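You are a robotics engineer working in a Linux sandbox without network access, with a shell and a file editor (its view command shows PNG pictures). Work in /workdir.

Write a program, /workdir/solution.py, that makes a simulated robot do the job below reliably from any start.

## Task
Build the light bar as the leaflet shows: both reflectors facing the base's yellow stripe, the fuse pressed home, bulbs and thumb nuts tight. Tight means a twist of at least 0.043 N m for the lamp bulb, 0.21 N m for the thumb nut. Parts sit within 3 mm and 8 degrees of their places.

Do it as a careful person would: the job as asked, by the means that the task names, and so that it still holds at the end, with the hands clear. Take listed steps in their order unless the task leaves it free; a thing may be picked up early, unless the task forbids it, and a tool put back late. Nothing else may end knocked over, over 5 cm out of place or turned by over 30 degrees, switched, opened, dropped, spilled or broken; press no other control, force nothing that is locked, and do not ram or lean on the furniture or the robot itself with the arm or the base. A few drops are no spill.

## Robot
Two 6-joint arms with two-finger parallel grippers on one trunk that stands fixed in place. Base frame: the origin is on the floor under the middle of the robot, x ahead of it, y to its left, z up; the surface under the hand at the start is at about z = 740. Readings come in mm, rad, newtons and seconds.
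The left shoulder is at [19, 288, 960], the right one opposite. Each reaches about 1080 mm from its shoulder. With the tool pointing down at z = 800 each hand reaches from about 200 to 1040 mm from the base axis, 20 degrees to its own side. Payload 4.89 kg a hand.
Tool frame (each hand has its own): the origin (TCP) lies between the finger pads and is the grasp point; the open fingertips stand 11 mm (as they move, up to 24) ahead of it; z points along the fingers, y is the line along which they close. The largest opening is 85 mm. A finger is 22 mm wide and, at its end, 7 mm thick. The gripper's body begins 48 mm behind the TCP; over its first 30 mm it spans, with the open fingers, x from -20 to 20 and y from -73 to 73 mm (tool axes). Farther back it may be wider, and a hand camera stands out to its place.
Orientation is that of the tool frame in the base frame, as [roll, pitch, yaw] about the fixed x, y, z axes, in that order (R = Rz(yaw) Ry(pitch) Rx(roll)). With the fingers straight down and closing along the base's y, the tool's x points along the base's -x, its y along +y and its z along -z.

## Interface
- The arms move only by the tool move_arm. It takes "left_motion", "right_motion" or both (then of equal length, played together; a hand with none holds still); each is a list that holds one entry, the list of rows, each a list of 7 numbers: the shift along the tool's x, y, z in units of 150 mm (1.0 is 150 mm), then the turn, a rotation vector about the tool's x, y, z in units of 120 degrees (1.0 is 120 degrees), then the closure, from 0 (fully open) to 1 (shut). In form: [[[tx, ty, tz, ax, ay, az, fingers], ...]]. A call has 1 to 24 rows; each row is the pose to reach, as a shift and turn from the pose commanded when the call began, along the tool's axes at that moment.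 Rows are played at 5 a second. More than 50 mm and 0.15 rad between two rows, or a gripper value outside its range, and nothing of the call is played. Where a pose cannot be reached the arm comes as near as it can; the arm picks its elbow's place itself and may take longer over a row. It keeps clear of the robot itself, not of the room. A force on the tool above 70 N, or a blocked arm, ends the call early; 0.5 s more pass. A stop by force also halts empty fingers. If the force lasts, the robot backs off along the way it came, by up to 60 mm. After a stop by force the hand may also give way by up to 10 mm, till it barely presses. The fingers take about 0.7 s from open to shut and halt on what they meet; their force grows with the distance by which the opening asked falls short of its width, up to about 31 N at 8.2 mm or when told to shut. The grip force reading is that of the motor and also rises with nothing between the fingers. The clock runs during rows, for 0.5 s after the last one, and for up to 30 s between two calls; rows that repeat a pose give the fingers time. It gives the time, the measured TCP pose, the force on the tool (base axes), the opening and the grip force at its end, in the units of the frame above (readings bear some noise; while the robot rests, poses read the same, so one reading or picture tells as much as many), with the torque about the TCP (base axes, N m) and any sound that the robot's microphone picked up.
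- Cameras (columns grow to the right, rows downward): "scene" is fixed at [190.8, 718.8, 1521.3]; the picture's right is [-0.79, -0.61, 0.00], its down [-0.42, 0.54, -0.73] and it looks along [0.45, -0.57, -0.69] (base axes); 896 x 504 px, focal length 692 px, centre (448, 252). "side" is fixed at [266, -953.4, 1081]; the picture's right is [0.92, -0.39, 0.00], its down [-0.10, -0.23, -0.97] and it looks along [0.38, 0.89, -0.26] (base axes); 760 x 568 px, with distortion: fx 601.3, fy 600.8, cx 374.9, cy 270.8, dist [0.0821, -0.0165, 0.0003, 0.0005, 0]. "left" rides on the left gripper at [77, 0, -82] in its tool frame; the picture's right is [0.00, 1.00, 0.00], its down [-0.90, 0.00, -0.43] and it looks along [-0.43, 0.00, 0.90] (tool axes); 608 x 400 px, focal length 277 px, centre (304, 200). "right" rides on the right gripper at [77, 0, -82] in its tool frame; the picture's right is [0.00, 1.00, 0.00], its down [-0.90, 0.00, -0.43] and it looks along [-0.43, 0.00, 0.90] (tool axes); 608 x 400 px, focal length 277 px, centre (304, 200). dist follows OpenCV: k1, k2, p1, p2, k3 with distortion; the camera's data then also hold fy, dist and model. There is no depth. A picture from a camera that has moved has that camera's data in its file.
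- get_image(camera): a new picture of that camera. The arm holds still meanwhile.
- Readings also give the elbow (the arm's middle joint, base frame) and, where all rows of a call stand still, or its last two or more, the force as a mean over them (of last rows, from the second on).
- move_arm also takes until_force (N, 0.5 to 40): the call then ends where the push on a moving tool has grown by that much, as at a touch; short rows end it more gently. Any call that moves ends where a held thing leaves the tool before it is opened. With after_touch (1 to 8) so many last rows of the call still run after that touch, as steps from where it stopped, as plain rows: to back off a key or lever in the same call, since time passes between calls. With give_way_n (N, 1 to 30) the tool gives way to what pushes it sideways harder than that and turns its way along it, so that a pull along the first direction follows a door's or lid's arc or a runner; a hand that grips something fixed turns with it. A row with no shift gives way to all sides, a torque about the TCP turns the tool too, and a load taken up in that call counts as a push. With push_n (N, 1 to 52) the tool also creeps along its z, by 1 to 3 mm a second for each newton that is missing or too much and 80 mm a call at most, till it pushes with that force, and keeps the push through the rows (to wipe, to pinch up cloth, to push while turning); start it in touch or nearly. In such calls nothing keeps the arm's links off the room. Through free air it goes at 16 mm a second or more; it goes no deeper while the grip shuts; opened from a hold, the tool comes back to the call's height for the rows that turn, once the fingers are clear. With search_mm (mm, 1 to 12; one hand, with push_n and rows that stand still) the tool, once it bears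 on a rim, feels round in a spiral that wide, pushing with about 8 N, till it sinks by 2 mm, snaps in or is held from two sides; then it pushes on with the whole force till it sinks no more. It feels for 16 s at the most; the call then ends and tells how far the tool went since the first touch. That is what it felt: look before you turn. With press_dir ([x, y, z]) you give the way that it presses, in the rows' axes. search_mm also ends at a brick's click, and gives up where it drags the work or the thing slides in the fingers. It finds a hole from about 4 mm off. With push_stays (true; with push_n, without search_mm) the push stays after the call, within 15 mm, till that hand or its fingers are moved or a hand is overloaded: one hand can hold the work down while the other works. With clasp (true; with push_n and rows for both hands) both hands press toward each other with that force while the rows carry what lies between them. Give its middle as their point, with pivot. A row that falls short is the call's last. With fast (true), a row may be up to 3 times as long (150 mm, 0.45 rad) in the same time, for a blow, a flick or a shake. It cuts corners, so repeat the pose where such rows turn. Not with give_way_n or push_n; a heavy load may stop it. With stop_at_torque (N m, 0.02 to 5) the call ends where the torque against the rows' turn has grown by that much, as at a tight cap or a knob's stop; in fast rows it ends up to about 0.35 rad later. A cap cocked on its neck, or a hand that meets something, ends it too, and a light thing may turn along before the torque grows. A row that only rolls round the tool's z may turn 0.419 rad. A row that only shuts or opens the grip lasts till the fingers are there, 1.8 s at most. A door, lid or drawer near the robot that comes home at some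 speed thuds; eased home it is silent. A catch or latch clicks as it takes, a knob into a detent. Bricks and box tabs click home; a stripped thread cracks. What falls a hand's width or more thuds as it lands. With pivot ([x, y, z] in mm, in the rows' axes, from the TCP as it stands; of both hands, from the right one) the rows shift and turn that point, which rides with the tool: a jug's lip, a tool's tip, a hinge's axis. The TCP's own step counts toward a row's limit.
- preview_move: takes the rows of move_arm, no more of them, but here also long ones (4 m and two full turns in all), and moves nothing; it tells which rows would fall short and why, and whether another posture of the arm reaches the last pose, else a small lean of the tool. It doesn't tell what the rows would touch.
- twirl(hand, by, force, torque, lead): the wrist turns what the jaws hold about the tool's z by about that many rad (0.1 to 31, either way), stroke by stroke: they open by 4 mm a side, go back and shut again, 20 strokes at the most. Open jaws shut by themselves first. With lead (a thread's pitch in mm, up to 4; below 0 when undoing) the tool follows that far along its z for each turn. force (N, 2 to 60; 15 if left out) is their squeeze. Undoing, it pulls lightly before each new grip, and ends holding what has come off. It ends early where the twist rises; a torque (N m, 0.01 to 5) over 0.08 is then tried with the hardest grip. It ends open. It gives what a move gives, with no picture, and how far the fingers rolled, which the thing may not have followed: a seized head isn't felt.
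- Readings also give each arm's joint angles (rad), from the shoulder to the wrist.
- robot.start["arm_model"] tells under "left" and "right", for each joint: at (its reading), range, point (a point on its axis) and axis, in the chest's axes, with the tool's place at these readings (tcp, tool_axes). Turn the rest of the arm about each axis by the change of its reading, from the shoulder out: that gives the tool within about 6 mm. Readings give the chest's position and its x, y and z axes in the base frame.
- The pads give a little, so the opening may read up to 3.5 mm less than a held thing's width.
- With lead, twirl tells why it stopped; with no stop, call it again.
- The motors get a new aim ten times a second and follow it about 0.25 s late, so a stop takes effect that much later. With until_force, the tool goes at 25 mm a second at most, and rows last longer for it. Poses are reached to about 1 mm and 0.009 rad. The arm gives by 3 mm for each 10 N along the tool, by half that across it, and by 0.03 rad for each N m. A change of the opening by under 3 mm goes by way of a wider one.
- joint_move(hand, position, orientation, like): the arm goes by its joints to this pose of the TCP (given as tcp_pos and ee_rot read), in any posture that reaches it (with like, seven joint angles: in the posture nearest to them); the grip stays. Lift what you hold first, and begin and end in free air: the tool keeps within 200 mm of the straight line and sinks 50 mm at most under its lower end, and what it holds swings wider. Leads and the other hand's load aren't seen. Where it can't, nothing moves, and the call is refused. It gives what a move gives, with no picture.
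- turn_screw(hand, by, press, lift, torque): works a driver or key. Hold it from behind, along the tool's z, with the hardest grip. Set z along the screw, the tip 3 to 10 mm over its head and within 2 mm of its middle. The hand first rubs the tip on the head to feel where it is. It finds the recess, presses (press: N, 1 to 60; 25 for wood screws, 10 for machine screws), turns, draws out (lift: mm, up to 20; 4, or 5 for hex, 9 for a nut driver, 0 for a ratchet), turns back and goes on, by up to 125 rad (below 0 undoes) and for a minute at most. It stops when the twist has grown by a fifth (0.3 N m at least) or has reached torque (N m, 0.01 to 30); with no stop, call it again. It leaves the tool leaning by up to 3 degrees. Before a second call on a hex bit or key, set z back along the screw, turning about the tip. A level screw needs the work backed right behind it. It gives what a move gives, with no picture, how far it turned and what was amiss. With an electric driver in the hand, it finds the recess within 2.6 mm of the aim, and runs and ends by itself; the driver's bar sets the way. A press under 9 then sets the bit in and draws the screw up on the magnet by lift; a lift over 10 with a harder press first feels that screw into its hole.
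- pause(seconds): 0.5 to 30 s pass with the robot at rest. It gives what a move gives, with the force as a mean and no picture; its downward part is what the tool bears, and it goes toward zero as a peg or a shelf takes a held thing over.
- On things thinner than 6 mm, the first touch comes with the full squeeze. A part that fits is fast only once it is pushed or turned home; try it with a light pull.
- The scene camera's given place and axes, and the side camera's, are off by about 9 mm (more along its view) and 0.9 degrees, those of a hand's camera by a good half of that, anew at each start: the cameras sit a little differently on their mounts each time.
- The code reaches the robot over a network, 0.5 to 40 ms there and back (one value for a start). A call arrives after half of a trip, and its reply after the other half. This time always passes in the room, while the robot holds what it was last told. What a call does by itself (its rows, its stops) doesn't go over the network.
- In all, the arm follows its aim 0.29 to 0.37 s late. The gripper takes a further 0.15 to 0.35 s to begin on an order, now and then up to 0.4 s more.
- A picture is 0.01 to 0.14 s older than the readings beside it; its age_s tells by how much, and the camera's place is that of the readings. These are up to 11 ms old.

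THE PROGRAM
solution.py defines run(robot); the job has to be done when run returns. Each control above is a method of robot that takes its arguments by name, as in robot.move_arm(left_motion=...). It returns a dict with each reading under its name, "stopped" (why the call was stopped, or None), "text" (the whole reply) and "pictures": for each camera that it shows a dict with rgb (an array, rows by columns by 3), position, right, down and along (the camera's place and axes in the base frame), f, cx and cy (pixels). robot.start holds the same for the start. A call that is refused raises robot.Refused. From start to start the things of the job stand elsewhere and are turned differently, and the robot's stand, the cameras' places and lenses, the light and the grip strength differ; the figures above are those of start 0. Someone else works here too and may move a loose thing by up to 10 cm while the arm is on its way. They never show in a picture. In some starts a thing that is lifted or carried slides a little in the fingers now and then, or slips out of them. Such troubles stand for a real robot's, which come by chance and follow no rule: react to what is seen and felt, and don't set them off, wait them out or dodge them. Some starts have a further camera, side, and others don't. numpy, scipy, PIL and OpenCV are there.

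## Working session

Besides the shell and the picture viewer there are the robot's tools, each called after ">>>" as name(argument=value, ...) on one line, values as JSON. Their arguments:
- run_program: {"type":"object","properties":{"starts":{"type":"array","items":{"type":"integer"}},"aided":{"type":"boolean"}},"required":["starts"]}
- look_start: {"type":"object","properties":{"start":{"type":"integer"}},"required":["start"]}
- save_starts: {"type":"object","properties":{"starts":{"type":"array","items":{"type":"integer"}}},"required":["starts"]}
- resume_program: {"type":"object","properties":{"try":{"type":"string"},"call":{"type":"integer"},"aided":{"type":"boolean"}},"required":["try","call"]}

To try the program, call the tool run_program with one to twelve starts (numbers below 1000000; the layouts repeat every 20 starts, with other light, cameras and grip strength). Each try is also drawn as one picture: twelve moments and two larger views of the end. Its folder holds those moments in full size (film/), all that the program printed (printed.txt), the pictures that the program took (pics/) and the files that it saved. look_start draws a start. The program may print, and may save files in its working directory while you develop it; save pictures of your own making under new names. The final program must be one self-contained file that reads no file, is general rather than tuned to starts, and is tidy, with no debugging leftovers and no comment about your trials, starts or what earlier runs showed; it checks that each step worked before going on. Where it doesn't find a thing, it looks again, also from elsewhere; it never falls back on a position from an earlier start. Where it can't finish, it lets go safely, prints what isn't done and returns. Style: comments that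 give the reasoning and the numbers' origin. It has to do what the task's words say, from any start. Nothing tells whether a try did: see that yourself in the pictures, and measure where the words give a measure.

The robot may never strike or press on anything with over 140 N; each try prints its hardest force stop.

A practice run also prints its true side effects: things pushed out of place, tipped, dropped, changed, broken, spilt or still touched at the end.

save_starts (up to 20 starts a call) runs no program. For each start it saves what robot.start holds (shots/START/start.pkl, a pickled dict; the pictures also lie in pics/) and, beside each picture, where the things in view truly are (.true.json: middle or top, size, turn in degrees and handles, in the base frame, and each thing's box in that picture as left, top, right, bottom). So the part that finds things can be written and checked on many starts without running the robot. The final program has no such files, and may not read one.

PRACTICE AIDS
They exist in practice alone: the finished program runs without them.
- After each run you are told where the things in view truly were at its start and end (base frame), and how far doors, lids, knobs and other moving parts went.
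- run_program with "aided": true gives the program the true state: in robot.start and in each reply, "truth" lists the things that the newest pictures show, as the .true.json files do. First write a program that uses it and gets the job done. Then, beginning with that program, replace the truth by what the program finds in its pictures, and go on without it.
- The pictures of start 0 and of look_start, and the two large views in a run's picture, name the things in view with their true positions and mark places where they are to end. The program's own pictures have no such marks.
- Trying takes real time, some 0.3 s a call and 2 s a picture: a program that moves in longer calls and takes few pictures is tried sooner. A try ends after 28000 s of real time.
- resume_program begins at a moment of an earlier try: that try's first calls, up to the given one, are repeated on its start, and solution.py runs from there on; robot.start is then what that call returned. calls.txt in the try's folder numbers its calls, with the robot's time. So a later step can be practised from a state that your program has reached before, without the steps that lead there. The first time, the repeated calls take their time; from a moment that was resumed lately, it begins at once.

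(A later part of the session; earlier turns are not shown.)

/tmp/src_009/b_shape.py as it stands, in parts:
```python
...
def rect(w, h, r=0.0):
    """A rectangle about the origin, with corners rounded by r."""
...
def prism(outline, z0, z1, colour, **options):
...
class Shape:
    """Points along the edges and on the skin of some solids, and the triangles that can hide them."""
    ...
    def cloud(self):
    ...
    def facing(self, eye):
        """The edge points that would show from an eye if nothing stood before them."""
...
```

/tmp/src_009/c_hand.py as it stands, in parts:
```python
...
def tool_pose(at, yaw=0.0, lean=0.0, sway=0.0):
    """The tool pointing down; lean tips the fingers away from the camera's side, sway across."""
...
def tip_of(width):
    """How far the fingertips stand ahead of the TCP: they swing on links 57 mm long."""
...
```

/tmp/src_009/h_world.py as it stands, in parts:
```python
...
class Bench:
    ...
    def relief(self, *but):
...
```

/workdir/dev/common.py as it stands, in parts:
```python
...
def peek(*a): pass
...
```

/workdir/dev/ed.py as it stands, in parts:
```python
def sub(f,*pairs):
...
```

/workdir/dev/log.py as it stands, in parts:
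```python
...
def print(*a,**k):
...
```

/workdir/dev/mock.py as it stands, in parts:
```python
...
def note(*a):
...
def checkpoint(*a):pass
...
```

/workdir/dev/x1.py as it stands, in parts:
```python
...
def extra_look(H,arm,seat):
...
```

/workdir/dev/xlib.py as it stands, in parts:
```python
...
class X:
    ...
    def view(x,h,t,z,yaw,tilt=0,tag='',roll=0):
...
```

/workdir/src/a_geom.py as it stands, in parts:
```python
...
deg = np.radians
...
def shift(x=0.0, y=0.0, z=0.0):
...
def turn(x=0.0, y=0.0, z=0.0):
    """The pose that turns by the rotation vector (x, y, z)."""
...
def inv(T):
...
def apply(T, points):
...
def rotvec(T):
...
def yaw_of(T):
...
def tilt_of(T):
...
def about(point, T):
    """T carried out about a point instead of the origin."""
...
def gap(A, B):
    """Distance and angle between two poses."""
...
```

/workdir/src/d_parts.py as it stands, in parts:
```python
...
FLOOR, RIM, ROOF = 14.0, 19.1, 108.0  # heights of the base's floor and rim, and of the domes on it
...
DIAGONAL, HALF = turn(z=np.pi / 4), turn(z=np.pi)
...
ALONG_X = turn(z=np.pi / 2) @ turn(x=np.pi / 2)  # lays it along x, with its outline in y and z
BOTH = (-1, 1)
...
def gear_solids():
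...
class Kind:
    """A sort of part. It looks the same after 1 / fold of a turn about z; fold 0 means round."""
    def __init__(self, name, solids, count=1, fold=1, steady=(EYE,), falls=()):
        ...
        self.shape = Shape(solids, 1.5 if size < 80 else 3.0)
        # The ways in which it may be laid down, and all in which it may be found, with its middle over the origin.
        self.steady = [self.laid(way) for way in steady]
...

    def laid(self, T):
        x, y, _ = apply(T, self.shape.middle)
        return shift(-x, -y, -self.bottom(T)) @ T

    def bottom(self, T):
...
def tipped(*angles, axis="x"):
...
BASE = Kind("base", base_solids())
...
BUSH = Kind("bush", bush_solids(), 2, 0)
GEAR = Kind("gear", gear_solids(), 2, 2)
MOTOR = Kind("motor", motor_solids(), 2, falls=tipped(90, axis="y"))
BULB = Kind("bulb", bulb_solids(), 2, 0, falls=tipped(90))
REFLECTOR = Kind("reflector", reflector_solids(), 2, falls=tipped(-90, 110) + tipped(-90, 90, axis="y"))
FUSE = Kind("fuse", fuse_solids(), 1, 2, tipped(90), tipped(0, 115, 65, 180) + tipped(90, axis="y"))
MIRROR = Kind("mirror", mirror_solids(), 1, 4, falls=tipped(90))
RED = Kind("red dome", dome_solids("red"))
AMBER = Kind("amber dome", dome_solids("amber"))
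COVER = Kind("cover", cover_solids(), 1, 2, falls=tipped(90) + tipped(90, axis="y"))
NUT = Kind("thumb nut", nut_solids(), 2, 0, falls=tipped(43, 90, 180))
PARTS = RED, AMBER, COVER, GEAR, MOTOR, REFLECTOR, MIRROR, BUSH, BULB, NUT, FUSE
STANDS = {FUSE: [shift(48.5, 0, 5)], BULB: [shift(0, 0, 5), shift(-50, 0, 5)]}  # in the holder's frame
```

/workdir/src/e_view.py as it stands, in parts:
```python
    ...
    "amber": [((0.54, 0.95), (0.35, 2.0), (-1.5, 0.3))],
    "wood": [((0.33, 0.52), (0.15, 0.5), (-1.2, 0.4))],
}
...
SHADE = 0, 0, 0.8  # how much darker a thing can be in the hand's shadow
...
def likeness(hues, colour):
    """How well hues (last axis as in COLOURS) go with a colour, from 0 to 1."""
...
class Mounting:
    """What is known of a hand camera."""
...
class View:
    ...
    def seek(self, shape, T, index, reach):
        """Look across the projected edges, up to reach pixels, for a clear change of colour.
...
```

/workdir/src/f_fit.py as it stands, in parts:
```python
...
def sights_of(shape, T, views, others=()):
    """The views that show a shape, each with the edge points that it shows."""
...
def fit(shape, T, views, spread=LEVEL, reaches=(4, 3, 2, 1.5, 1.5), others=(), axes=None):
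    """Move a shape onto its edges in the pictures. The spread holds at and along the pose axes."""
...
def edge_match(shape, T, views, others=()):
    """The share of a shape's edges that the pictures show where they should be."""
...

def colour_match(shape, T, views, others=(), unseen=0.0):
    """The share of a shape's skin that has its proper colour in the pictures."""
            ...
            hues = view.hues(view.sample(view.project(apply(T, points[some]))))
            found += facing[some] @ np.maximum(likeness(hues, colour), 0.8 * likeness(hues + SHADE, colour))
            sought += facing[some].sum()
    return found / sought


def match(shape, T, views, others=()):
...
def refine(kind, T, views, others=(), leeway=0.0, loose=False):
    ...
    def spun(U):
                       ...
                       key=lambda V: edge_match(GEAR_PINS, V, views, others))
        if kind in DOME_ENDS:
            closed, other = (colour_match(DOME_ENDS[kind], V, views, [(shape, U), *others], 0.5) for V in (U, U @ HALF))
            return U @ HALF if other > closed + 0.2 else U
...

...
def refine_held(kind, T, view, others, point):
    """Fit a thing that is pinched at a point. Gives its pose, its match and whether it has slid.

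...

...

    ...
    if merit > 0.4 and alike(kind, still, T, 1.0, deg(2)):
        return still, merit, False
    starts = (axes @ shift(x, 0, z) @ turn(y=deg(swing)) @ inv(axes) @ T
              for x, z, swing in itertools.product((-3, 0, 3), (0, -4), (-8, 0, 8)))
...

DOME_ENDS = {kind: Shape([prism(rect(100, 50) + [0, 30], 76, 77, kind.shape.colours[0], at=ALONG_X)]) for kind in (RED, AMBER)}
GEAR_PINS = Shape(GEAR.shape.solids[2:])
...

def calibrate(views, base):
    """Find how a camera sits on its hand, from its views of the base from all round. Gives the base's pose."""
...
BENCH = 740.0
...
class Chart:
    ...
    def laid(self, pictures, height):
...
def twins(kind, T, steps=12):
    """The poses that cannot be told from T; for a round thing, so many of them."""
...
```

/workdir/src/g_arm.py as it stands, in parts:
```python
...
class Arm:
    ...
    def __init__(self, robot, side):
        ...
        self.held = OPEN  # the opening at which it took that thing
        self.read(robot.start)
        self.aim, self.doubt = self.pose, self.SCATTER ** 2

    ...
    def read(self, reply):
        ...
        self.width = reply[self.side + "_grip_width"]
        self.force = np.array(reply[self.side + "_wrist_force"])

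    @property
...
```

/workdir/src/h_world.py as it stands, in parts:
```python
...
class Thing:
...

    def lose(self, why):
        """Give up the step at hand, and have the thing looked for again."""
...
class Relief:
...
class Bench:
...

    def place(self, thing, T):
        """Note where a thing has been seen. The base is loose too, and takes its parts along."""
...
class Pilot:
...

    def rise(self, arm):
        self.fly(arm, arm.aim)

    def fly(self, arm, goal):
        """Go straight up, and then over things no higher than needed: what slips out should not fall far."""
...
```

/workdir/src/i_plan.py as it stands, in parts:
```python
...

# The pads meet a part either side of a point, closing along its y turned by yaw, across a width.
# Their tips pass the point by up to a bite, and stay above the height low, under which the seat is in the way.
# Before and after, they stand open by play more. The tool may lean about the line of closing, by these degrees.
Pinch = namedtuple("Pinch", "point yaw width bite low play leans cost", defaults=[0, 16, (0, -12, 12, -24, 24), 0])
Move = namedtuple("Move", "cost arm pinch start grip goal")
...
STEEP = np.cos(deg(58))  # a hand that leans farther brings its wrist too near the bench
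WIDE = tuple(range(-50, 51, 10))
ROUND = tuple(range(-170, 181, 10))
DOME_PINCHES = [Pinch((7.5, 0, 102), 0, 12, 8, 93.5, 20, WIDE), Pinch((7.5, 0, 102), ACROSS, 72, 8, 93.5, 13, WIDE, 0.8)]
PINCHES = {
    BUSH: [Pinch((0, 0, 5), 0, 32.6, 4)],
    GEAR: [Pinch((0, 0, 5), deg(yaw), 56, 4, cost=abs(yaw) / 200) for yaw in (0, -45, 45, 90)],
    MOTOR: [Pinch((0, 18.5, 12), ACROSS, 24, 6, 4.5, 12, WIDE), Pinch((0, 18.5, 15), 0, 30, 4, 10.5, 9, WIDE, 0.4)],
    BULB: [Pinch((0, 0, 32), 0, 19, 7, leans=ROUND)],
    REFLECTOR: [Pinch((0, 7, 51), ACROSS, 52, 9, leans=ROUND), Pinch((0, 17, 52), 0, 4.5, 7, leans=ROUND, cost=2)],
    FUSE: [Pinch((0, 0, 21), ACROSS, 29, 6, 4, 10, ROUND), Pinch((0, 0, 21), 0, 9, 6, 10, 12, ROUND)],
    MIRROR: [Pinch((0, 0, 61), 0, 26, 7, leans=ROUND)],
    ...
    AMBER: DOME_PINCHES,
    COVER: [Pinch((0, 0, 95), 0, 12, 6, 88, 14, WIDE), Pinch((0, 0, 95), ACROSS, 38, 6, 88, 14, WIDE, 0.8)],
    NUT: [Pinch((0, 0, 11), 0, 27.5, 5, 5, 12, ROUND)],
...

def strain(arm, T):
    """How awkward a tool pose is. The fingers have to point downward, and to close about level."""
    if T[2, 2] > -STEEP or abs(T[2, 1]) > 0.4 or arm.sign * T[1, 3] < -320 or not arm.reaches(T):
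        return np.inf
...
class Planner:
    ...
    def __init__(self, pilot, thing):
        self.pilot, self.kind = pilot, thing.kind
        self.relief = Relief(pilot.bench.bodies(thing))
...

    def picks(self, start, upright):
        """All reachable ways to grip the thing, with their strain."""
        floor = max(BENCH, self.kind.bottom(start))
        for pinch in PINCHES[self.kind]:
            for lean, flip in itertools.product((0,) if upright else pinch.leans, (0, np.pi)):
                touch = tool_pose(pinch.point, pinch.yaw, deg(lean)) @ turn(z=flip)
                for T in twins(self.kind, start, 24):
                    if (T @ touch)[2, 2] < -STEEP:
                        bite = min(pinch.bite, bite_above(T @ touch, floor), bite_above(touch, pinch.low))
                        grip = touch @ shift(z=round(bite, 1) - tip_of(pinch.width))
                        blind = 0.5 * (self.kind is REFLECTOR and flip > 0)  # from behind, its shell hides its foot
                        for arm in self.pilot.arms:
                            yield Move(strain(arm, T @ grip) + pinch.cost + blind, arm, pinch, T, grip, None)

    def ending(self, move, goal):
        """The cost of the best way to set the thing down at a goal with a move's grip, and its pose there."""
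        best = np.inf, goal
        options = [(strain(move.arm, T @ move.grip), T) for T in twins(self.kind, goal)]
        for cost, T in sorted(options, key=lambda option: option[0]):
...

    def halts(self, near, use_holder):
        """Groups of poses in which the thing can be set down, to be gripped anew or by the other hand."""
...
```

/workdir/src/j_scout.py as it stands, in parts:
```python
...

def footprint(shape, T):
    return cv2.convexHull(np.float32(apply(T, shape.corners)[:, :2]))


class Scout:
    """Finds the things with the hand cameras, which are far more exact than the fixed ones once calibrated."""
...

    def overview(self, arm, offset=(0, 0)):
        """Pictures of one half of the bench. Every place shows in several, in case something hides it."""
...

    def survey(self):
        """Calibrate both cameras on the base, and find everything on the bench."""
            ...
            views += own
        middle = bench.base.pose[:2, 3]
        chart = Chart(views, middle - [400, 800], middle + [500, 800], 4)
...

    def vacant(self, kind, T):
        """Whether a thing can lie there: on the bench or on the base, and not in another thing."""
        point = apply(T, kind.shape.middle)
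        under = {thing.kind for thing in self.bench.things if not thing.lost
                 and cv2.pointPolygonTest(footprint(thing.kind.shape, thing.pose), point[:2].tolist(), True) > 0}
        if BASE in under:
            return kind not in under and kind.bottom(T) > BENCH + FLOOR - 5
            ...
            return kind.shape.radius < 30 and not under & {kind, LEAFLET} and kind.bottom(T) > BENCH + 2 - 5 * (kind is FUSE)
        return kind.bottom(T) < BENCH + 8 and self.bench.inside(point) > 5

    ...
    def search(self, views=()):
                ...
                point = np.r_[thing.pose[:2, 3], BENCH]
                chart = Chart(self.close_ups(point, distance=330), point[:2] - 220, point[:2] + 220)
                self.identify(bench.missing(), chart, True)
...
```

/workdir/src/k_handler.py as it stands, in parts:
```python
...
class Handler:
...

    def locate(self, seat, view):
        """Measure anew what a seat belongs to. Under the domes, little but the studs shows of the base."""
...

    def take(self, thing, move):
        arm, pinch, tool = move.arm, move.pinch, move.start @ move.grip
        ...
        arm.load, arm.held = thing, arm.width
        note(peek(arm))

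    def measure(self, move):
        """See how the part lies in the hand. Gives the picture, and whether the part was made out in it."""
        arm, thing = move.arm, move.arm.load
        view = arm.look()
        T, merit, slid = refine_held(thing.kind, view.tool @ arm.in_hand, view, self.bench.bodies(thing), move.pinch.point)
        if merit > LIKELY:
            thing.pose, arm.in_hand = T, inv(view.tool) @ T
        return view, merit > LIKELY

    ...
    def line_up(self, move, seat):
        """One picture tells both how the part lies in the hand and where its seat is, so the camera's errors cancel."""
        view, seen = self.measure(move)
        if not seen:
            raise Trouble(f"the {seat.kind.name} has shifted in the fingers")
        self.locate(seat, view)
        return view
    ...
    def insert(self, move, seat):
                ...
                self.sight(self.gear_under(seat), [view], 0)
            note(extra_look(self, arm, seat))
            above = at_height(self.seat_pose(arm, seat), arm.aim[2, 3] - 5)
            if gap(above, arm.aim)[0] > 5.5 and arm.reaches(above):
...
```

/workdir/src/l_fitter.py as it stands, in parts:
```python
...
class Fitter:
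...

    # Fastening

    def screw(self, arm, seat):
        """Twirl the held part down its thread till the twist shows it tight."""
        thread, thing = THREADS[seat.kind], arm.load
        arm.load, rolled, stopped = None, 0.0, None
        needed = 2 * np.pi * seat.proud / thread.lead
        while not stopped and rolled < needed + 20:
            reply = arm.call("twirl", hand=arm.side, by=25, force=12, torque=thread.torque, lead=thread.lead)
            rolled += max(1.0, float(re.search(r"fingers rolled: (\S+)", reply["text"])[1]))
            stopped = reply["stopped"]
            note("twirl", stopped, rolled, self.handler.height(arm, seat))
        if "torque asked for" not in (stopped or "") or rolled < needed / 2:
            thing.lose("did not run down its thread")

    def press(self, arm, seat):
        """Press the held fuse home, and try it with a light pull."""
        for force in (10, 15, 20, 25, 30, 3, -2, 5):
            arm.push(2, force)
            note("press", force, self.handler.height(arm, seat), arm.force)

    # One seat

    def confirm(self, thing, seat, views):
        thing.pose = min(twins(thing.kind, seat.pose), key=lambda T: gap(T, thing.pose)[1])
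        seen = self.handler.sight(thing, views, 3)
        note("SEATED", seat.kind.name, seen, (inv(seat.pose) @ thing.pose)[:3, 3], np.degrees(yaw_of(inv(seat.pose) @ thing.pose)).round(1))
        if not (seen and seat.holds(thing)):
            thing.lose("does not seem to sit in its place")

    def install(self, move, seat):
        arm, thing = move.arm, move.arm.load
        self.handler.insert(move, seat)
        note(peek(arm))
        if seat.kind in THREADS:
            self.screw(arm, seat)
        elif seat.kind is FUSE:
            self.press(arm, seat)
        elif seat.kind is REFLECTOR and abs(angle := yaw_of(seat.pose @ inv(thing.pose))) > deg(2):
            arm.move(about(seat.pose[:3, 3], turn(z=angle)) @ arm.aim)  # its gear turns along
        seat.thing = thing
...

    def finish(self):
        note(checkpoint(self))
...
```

View /workdir/tmp/a.png

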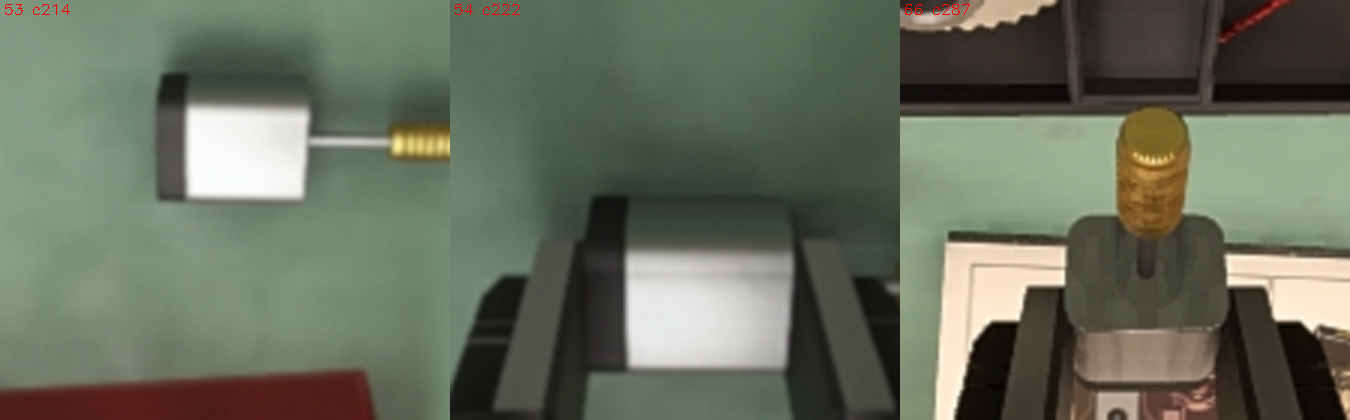

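```bash
cd /workdir/dev; cp -r ../src ../tmp/src010; python - <<'E'
from ed import *
sub('e_view.py','''    "wood": [''','''    "lens": [((0.36, 2.0), (-0.15, 2.0), (-2.5, 0.3))],  # either dome, also where it is seen aslant and looks pale
    "wood": [''')
sub('e_view.py' if 'found += facing[some]' in open('/workdir/src/e_view.py').read() else 'f_fit.py',
'''            found += facing[some] @ np.maximum(likeness(hues, colour), 0.8 * likeness(hues + SHADE, colour))
''','''            least = 0.6 * (colour == "chrome")  # that takes on any colour around it
            found += facing[some] @ np.maximum(likeness(hues, colour), 0.8 * likeness(hues + SHADE, colour)).clip(least)
''')
sub('f_fit.py','''        if kind in DOME_ENDS:
            closed, other = (colour_match(DOME_ENDS[kind], V, views''','''        if kind in DOMES:
            closed, other = (colour_match(DOME_END, V, views''',
'''DOME_ENDS = {kind: Shape([prism(rect(100, 50) + [0, 30], 76, 77, kind.shape.colours[0], at=ALONG_X)]) for kind in (RED, AMBER)}''',
'''DOME_END = Shape([prism(rect(80, 40) + [0, 25], 76, 76.1, "lens", at=ALONG_X)])''',
'''def colour_match(''','''def edge_span(shape, T, views, others=()):
    """How many pixels' worth of a shape's edges the pictures ought to show."""
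    return sum(view.seek(shape, T, index, 1).span.sum() for view, index in sights_of(shape, T, views, others))


def colour_match(''',
'''Gives its pose, its match and whether it has slid.''','''Gives its pose and its match.''',
'''        return still, merit, False
    starts''','''        return still, merit
    starts''',
'''        return still, merit, False
    return slid, better, True''','''        return still, merit
    return slid, better''')
sub('d_parts.py','''COVER = Kind(''','''DOMES = RED, AMBER
COVER = Kind(''',
'''1, 2, tipped(90), tipped(0, 115, 65, 180) + tipped(90, axis="y"))''','''1, 2, tipped(90) + tipped(90, axis="y"), tipped(0, 115, 65, 180))''',
'''2, 0, falls=tipped(43, 90, 180))''','''2, 0, tipped(0, 90), tipped(43, 180))''',
'''GEAR = Kind("gear", gear_solids(), 2, 2)''','''GEAR = Kind("gear", gear_solids(), 2, 2, tipped(0, 90), tipped(165))''',
'''        # The ways in which it may be laid down, and all in which it may be found, with its middle over the origin.''',
'''        # The ways in which it may be laid down, the best first, and all in which it may be found.''',
'''    def laid(self, T):
''','''    def laid(self, T):
        """Turned by T and resting on the origin."""
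''')
sub('h_world.py','''    def place(self, thing, T):''','''    def beneath(self, kind, T, *but):
        """The kinds of the things over which a thing's middle is at a pose."""
        point = apply(T, kind.shape.middle)[:2].tolist()
        return {thing.kind for thing in self.things if not thing.lost and thing not in but
                and cv2.pointPolygonTest(thing.footprint(), point, False) > 0}

    def place(self, thing, T):''',
'''    def lose(self, why):''','''    def footprint(self):
        return cv2.convexHull(np.float32(apply(self.pose, self.kind.shape.corners)[:, :2]))

    def lose(self, why):''',
'''    def rise(self, arm):
        self.fly(arm, arm.aim)

''','')
sub('j_scout.py','''def footprint(shape, T):
    return cv2.convexHull(np.float32(apply(T, shape.corners)[:, :2]))


''','',
'''        point = apply(T, kind.shape.middle)
        under = {thing.kind for thing in self.bench.things if not thing.lost
                 and cv2.pointPolygonTest(footprint(thing.kind.shape, thing.pose), point[:2].tolist(), True) > 0}
''','''        under = self.bench.beneath(kind, T)
''','self.bench.inside(point) > 5','self.bench.inside(T[:3, 3]) > 5',
'''self.close_ups(point, distance=330)''','''self.close_ups(point, (-150, -75, 0, 75, 150), 300)''',
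'''    def vacant(self''','''    def watch(self, view):
        """Notice it if a loose part is not in a picture that ought to show it well: a hand could run into it."""
        for part in self.bench.parts:
            if not (part.seated or part.lost):
                sight = part.kind.shape, part.pose, [view], self.bench.bodies(part)
                if edge_span(*sight) > 80 and edge_match(*sight) < 0.1:
                    part.lose("has been moved")

    def vacant(self''')
between('j_scout.py','    def survey(self):','        middle = bench.base','''    def calibrate(self, arm):
        """Calibrate a camera on the base. Gives the pictures, which also cover that arm's half of the bench."""
        base = self.bench.base
        for _ in range(3):
            if base.lost:
                self.bench.place(base, self.find_base(arm))
            views = self.overview(arm)
            point = base.pose[:3, 3] + [0, arm.sign * 75, FLOOR]
            for yaw, lean in ((-130, -10), (-75, 0), (0, 15), (0, -15), (90, 0), (165, -10)):
                views += self.gaze(arm, point, -arm.sign * deg(yaw), 260, deg(lean))
            self.bench.place(base, fit_mounting(views, base.pose))
            note("calibrated", arm.side, arm.mounting.offset[:3, 3], rotvec(arm.mounting.offset) * 1000, edge_match(BASE.shape, base.pose, views))
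            if edge_match(BASE.shape, base.pose, views) > 0.55:  # about 0.75, unless the base was moved meanwhile
                return views
            base.lost, arm.mounting = True, Mounting()
        raise Trouble(f"the {arm.side} camera could not be calibrated")

    def survey(self):
        """Find everything on the bench."""
        bench = self.bench
        views = [view for arm in self.pilot.arms for view in self.calibrate(arm)]
''')
sub('f_fit.py','def calibrate(views, base):','def fit_mounting(views, base):')

sub('i_plan.py','Pinch((7.5, 0, 102), ACROSS, 72, 8, 93.5, 13, WIDE, 0.8)','Pinch((7.5, 0, 102), ACROSS, 74, 8, 93.5, 11, WIDE, 0.8)',
'''Pinch((0, 0, 21), 0, 9, 6, 10, 12, ROUND)],''','''Pinch((0, 0, 21), 0, 9, 6, 10, 12, ROUND),
           Pinch((0, 0, 10), ACROSS, 29, -4, 3, 10, (-50, -40, 40, 50))],''',
'Pinch((0, 0, 95), 0, 12, 6, 88, 14, WIDE)','Pinch((0, 0, 95), 0, 10, 6, 88, 16, WIDE)',
'''GEAR: [Pinch((0, 0, 5), deg(yaw), 56, 4, cost''','''GEAR: [Pinch((0, 0, 5), deg(yaw), 56, 4, leans=SLIGHT + (-45, 45, 135), cost''',
'''defaults=[0, 16, (0, -12, 12, -24, 24), 0])''','''defaults=[0, 16, WIDE, 0])''',
'''# The pads meet a part''','''SLIGHT, WIDE, ROUND = (0, -12, 12, -24, 24), tuple(range(-50, 51, 10)), tuple(range(-170, 181, 10))

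# The pads meet a part''',
'''WIDE = tuple(range(-50, 51, 10))
ROUND = tuple(range(-170, 181, 10))
''','',
'''BULB: [Pinch((0, 0, 32), 0, 19, 7, leans=ROUND)],''','''BULB: [Pinch((0, 0, 32), 0, 19, 7, leans=ROUND), Pinch((0, 0, 25), 0, 19, 1, leans=(-50, -40, 40, 50))],''',
'''def strain(arm, T):''','''@cache
def contacts(kind, pinch):
    """The points of a part that lie in the plane of either pad."""
    across = apply(inv(tool_pose(pinch.point, pinch.yaw)), kind.shape.cloud)[:, 1]
    return [kind.shape.cloud[abs(side * across - pinch.width / 2) < 1.3] for side in BOTH]


def hold(kind, pinch, grip):
    """How far a part could slide in a grip before it is off the pads."""
    sides = (apply(inv(grip), points) for points in contacts(kind, pinch))
    return min(np.minimum(11 - abs(points[:, 0]), tip_of(pinch.width) - points[:, 2]).max() for points in sides)


def strain(arm, T):''')
between('i_plan.py','    def picks(','    def ending(','''    def picks(self, start, upright):
        """All reachable ways to grip the thing, with their cost."""
        floor = max(BENCH, self.kind.bottom(start))
        for pinch in PINCHES[self.kind]:
            for lean, flip in itertools.product((0,) if upright else pinch.leans, (0, np.pi)):
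                touch = tool_pose(pinch.point, pinch.yaw, deg(lean)) @ turn(z=flip)
                for T in twins(self.kind, start, 24):
                    if (T @ touch)[2, 2] > -STEEP or abs((T @ touch)[2, 1]) > SKEW:
                        continue
                    bite = min(pinch.bite, bite_above(T @ touch, floor), bite_above(touch, pinch.low))
                    grip = touch @ shift(z=round(bite, 1) - tip_of(pinch.width))
                    depth = hold(self.kind, pinch, grip)
                    blind = 0.5 * (self.kind is REFLECTOR and flip > 0)  # from behind, its shell hides its foot
                    cost = pinch.cost + blind + 0.1 * max(0.0, 10 - depth) ** 2
                    if depth > 3:
                        yield from (Move(cost + strain(arm, T @ grip), arm, pinch, T, grip, None) for arm in self.pilot.arms)

''')
sub('i_plan.py','abs(T[2, 1]) > 0.4 or','abs(T[2, 1]) > SKEW or','''DOME_PINCHES = [''','''SKEW = np.sin(deg(35))  # how far from level the fingers may close
DOME_PINCHES = [''')
between('i_plan.py','    def halts(',None,'''    def halts(self, near, rest, use_holder=False):
        """Groups of poses in which the thing can be set down, to be gripped anew or by the other hand."""
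        holder = self.pilot.bench.holder
        if use_holder and self.kind in STANDS and not holder.lost:
            stands = (holder.pose @ stand for stand in STANDS[self.kind])
            yield [T for T in stands if self.relief.headroom(T[None, :3, 3], 8) > -11]  # if empty: they are 10 mm deep
        for spot in self.spots(near):
            yield [shift(*spot, BENCH) @ turn(z=deg(yaw)) @ rest
                   for yaw in range(0, 360 if tilt_of(rest) > 0.1 else 360 // (self.kind.fold or 8), 45)]

    def refuge(self, move):
        """What becomes of a move that cannot be finished: one that sets the thing down nearby, or where it was."""
        for halts in self.halts(move.arm.pose[:2, 3] * [0.8, 1], self.kind.steady[0], self.kind is BULB):
            cost, goal = min((self.ending(move, halt) for halt in halts), key=lambda way: way[0], default=(np.inf, None))
            if cost < np.inf and not self.pilot.bench.missing():
                return move._replace(goal=goal)
        return move._replace(goal=move.start)

    def aside(self, start, near):
        """A move to some free place, from which a thing that has fallen badly can be turned further; or None."""
        for rest in self.kind.steady:
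            for halts in self.halts(near, rest):
                if moves := list(filter(None, (self.direct(start, halt) for halt in halts))):
                    return min(moves, key=lambda move: move.cost)
        return None

    def next_move(self, goal, upright):
        """The move to the goal, or else the first of several."""
        start, near = self.thing.pose, goal[:2, 3] * [0.8, 0.5]
        # What has fallen onto the base is put on the bench first, so that the work can be looked over.
        fallen = BASE in self.pilot.bench.beneath(self.kind, start) and not alike(self.kind, start, goal, *MOUTH)
        best = None if fallen else self.direct(start, goal, upright)
        limit = best.cost - 2.5 if best else np.inf  # what the risks of another grip are worth
        for halts in self.halts(near, self.kind.steady[0], tilt_of(start) > deg(30)) if limit > 1 else ():
            for halt in halts:
                first = self.direct(start, halt, limit=limit)
                second = first and self.direct(halt, goal, upright, limit - first.cost)
                if second:
                    best, limit = first, first.cost + second.cost
            if limit < 3.5:
                break
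        best = best or self.aside(start, near)
        if not best:
            self.thing.lose("lies where neither hand can take it")
        return best


''')
sub('i_plan.py','self.pilot, self.kind = pilot, thing.kind','self.pilot, self.thing, self.kind = pilot, thing, thing.kind',
'''DOME_PINCHES = [''','''MOUTH = 11, deg(12)  # a part that is this near to its seat has entered it
DOME_PINCHES = [''')

between('k_handler.py','    def locate(','    def take(','''    def locate(self, seat, views):
        """Measure anew what a seat belongs to. Under the domes, little but the studs shows of the base."""
        host = seat.host
        if seat.kind in (COVER, NUT):
            others = self.bench.bodies(host)
            T = fit(STUDS, host.pose, views, (0.3, 0.3, 1e-3, 1e-5, 1e-5, 0.002), others=others)
            note("studs", (T - host.pose)[:3, 3], np.degrees(yaw_of(T @ inv(host.pose))).round(2), round(edge_match(STUDS, T, views, others), 2))
            if edge_match(STUDS, T, views, others) > LIKELY:
                self.bench.place(host, T)
        elif not self.sight(host, views, least=SURE) and seat.kind not in DOMES:
            host.lose("is not where it was")

    # Taking

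    def approach(self, thing, goal, upright, least):
        """Bring a hand over a thing, and plan its move from what that hand's camera sees."""
        move = Planner(self.pilot, thing).next_move(goal, upright)
        for _ in range(4):
            views = self.scout.end_view(move.arm, thing) if thing.kind in DOMES else []
            views.append(self.scout.picture(move.arm, shift(z=50) @ move.start @ move.grip))
            if not self.sight(thing, views, least=least):
                thing.lose("is not where it was")
            self.scout.watch(views[-1])
            seen, move = move, Planner(self.pilot, thing).next_move(goal, upright)
            if move.arm is seen.arm:
                break
        note("move", move.arm.side, round(move.cost, 2), move.pinch.width, np.degrees(np.pi - tilt_of(move.start @ move.grip)).round(), np.degrees(np.pi - tilt_of(move.goal @ move.grip)).round(), move.goal[:3, 3])
        return move

''')
sub('k_handler.py','''Gives the picture, and whether the part was made out in it."""''','''Gives the picture, and how well it shows the part."""''',
'T, merit, slid = refine_held','T, merit = refine_held','return view, merit > LIKELY','return view, merit',
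'''        view, seen = self.measure(move)
        if not seen:
            raise Trouble(f"the {seat.kind.name} has shifted in the fingers")
        self.locate(seat, view)''','''        view, merit = self.measure(move)
        if merit < LIKELY / 2:  # over the black base, the mirror hardly shows
            raise Trouble(f"the {seat.kind.name} has shifted in the fingers")
        self.locate(seat, [view])''',
'''        note(peek(arm))
''','','''            note(extra_look(self, arm, seat))
''','')
sub('j_scout.py','''    def overview(self''','''    def end_view(self, arm, dome):
        """A view of the nearer end of a dome, which tells whether that is the closed one."""
        end = max(dome.pose, dome.pose @ HALF, key=lambda T: T[:3, 0] @ (arm.root - T[:3, 3]))
        return self.gaze(arm, apply(end, [60, 0, 45]), yaw_of(end) + np.pi, 270, deg(10))

    def overview(self''')
between('l_fitter.py','    # Fastening','    def finish(','''    # Fastening

    @staticmethod
    def twirl(arm, thread, way, angle):
        """Twirl a part down its thread, or with way -1 up it, by up to an angle. Gives how far, and what stopped it."""
        rolled, stopped = 0.0, None
        while not stopped and rolled < angle:
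            reply = arm.call("twirl", hand=arm.side, by=25 * way, force=12, lead=thread.lead * way,
                             torque=thread.torque * (1 if way > 0 else 2))
            rolled += max(1.0, abs(reply["fingers rolled"]))
            stopped = reply["stopped"]
        return rolled, stopped or ""

    def screw(self, arm, seat):
        """Twirl the held part down till the twist shows it tight. One that binds early is cocked."""
        thread, thing, arm.load = THREADS[seat.kind], arm.load, None
        length = 2 * np.pi * seat.proud / thread.lead
        rolled, stopped = self.twirl(arm, thread, 1, length + 20)
        note("twirl", stopped, rolled, self.handler.height(arm, seat))
        note(after_screw(self, arm, seat, thing))
        if "torque asked for" not in stopped or rolled < 0.7 * length:
            thing.lose("did not run down its thread")

    def unscrew(self, arm, seat):
        """Take a part off a thread on which it did not get tight."""
        thread, thing, arm.load = THREADS[seat.kind], arm.load, None
        self.twirl(arm, thread, -1, 2 * np.pi * seat.proud / thread.lead + 8)
        arm.fingers(arm.held - 6)
        arm.load = thing
        if arm.feel(shift(z=10) @ arm.aim, 3):  # a harder pull would lift the base
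            arm.load = None
            thing.lose("is stuck on its thread")

    def press(self, arm, seat):
        """Press the held fuse till it snaps in, which takes about 15 N, and try it with a light pull."""
        for force in (10, 16, 22, 28, 34):
            if force < 25 or not self.snapped():
                arm.push(2, force)
                note("press", force, self.handler.height(arm, seat), arm.force)
        arm.push(2, 3)
        height = self.handler.height(arm, seat)
        arm.push(2, -2)
        if not self.snapped() or self.handler.height(arm, seat) > height + 1.5:
            raise Trouble("the fuse did not snap in")
        arm.push(2, 3)

    def snapped(self):
        return any("snap" in arm.heard for arm in self.pilot.arms)

    # One seat

    def confirm(self, seat, views):
        thing = seat.thing
        thing.pose = min(twins(thing.kind, seat.pose), key=lambda T: gap(T, thing.pose)[1])
        seen = self.handler.sight(thing, views, 3)
        note("SEATED" if not thing.seated else "CHECKED", seat.kind.name, seen, (inv(seat.pose) @ thing.pose)[:3, 3], np.degrees(yaw_of(inv(seat.pose) @ thing.pose)).round(1))
        if not (seen and seat.holds(thing)):
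            thing.lose("does not seem to sit in its place")
        thing.seated = True

    def inspect(self, point):
        """Look the work over round a point: a part that only lies in its seat may have been knocked."""
        views = self.scout.close_ups(point)
        self.handler.sight(self.bench.base, views)
        for seat in self.seats:
            if (seat.done and seat.kind in (MOTOR, REFLECTOR, MIRROR, *DOMES, COVER)
                    and edge_span(seat.kind.shape, seat.thing.pose, views, self.bench.bodies(seat.thing)) > 250):
                self.confirm(seat, views)

    def install(self, move, seat):
        arm, thing = move.arm, move.arm.load
        entered = alike(seat.kind, move.start, seat.pose, *MOUTH)  # on an earlier attempt
        if entered and seat.kind in THREADS:
            self.unscrew(arm, seat)
        if not (entered and seat.kind is FUSE):
            self.handler.insert(move, seat)
        if seat.kind in THREADS:
            self.screw(arm, seat)
        elif seat.kind is FUSE:
            self.press(arm, seat)
        elif seat.kind is REFLECTOR and abs(angle := yaw_of(seat.pose @ inv(thing.pose))) > deg(2):
            arm.move(about(seat.pose[:3, 3], turn(z=angle)) @ arm.aim)  # its gear turns along
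        seat.thing = thing
        self.handler.let_go(move)
        views = [arm.look()]
        self.handler.locate(seat, views)
        self.confirm(seat, views)

    def choose(self, seat):
        """The loose part for a seat; of two, the one on the seat's side."""
        things = [part for part in self.bench.parts if part.kind is seat.kind and not (part.seated or part.lost)]
        if not things or seat.host.lost:
            raise LookupError(f"the {(seat.host if things else seat).kind.name} is nowhere to be seen")
        return max(things, key=lambda thing: (BASE in self.bench.beneath(thing.kind, thing.pose),
                                              thing.pose[1, 3] * (seat.pose - seat.host.pose)[1, 3]))

    def advance(self, seat):
        """Grip a part once, and put it into its seat or on its way there."""
        seat.thing, thing = None, self.choose(seat)
        if seat.kind in (*DOMES, COVER):
            self.inspect(seat.pose[:3, 3])
        if seat.kind in (*DOMES, COVER, NUT):  # held, these hide their seats, so the same camera measures the base first
            arm = Planner(self.pilot, thing).next_move(seat.pose, seat.kind in THREADS).arm
            self.handler.locate(seat, self.scout.gaze(arm, seat.pose[:3, 3], 0, 170 if seat.kind is NUT else 250))
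        move = self.handler.approach(thing, seat.pose, seat.kind in THREADS, LIKELY if seat.attempts > 1 else 0.35)
        try:
            self.handler.take(thing, move)
            if alike(seat.kind, move.goal, seat.pose, 1, 0.1):
                self.install(move, seat)
            else:
                self.handler.set_down(move)
        except Trouble:
            self.handler.recover(move)
            raise

    # The whole job

    def next_seat(self):
        """The first seat still to be filled, or None. Of two, the hand that is over the bench does its own first."""
        for seat in self.seats:
            if seat.thing and not seat.done:  # it has been in doubt
                seat.thing.seated = seat.holds(seat.thing)
        side = -sum(arm.sign for arm in self.pilot.parked)
        order = (seat for step in self.steps for seat in sorted(step, key=lambda seat: -side * seat.pose[1, 3]))
        return min((seat for seat in order if not seat.done), default=None,
                   key=lambda seat: (seat.step, not seat.attempts))

    def build(self):
        """Fill the seats one after another, whatever slips or is moved meanwhile."""
        self.scout.survey()
        for _ in range(self.ATTEMPTS * len(self.seats)):
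            try:
                self.scout.search()
                seat = self.next_seat()
                if not seat:
                    for x in (-170, 0, 170):
                        self.inspect(apply(self.bench.base.pose, [x, 0, 60]))
                    return
                note(checkpoint(self))
                note("=====", seat.kind.name, seat.attempts)
                seat.attempts += 1
                if seat.attempts > self.ATTEMPTS:
                    raise LookupError(f"no way was found to fit the {seat.kind.name}")
                self.advance(seat)
            except Trouble as trouble:
                print(f"Trying again: {trouble}.")
        raise Trouble("the work could not be confirmed")

''')
sub('g_arm.py','''        self.force = np.array(reply[self.side + "_wrist_force"])
''','''        self.heard += str(reply.get("heard", ""))
        note(setattr(self, "force", np.array(reply[self.side + "_wrist_force"])))
''','''        self.read(robot.start)
''','''        self.heard = ""  # all sounds during its calls
        self.read(robot.start)
''')
E
grep -n "self.reply\|\.force" ../src/*.py
```

```text
../src/g_arm.py:82:        self.reply = reply
../src/g_arm.py:105:        return self.reply
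../src/k_handler.py:175:            note("pushed", options, (arm.pose @ arm.in_hand - seat.pose)[:3, 3], arm.force)
../src/l_fitter.py:79:                note("press", force, self.handler.height(arm, seat), arm.force)
```

```bash
cd /workdir; ls; wc -l src/* dev/*.py 2>/dev/null | tail -60; ls dev dev/src 2>/dev/null
```

```text
dev
pics
runs
shots
solution.py
src
start0
tmp
    84 src/a_geom.py
   143 src/b_shape.py
    52 src/c_hand.py
   161 src/d_parts.py
   171 src/e_view.py
   280 src/f_fit.py
   188 src/g_arm.py
   129 src/h_world.py
   176 src/i_plan.py
   161 src/j_scout.py
   195 src/k_handler.py
   204 src/l_fitter.py
    65 dev/ba.py
    34 dev/ba2.py
    12 dev/build.py
    20 dev/c1.py
    40 dev/c2.py
    13 dev/c3.py
    50 dev/common.py
    14 dev/crop.py
    37 dev/d1.py
    11 dev/d2.py
    20 dev/de.py
    14 dev/e1.py
    43 dev/e2.py
    34 dev/e3.py
    30 dev/e4.py
    54 dev/e5.py
     9 dev/ed.py
     8 dev/ex.py
    10 dev/h1.py
     9 dev/h2.py
    20 dev/k1.py
    20 dev/l1.py
    68 dev/log.py
    11 dev/m1.py
    12 dev/m2.py
    23 dev/m3.py
    12 dev/m4.py
    95 dev/mock.py
    15 dev/mv.py
   109 dev/pm.py
     7 dev/sh.py
    23 dev/sl.py
    14 dev/st.py
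    11 dev/sv.py
     7 dev/t1.py
     9 dev/t2.py
    19 dev/t3.py
     9 dev/t4.py
    13 dev/t5.py
    21 dev/t6.py
    22 dev/t7.py
    15 dev/tri.py
    16 dev/w1.py
    10 dev/w2.py
    27 dev/x1.py
    56 dev/xlib.py
  3135 total
dev:
ba.py
ba2.py
build.py
c1.py
c2.py
c3.py
cal.pkl
common.py
crop.py
d1.py
d2.py
de.py
e1.py
e2.py
e3.py
e4.py
e5.py
ed.py
ex.py
h1.py
h2.py
k1.py
l1.py
log.py
m1.py
m2.py
m3.py
m4.py
mock.py
mv.py
p_base.pkl
pm.py
sh.py
sl.py
st.py
sv.py
t1.py
t2.py
t3.py
t4.py
t5.py
t6.py
t7.py
tri.py
w1.py
w2.py
x1.py
xlib.py
```

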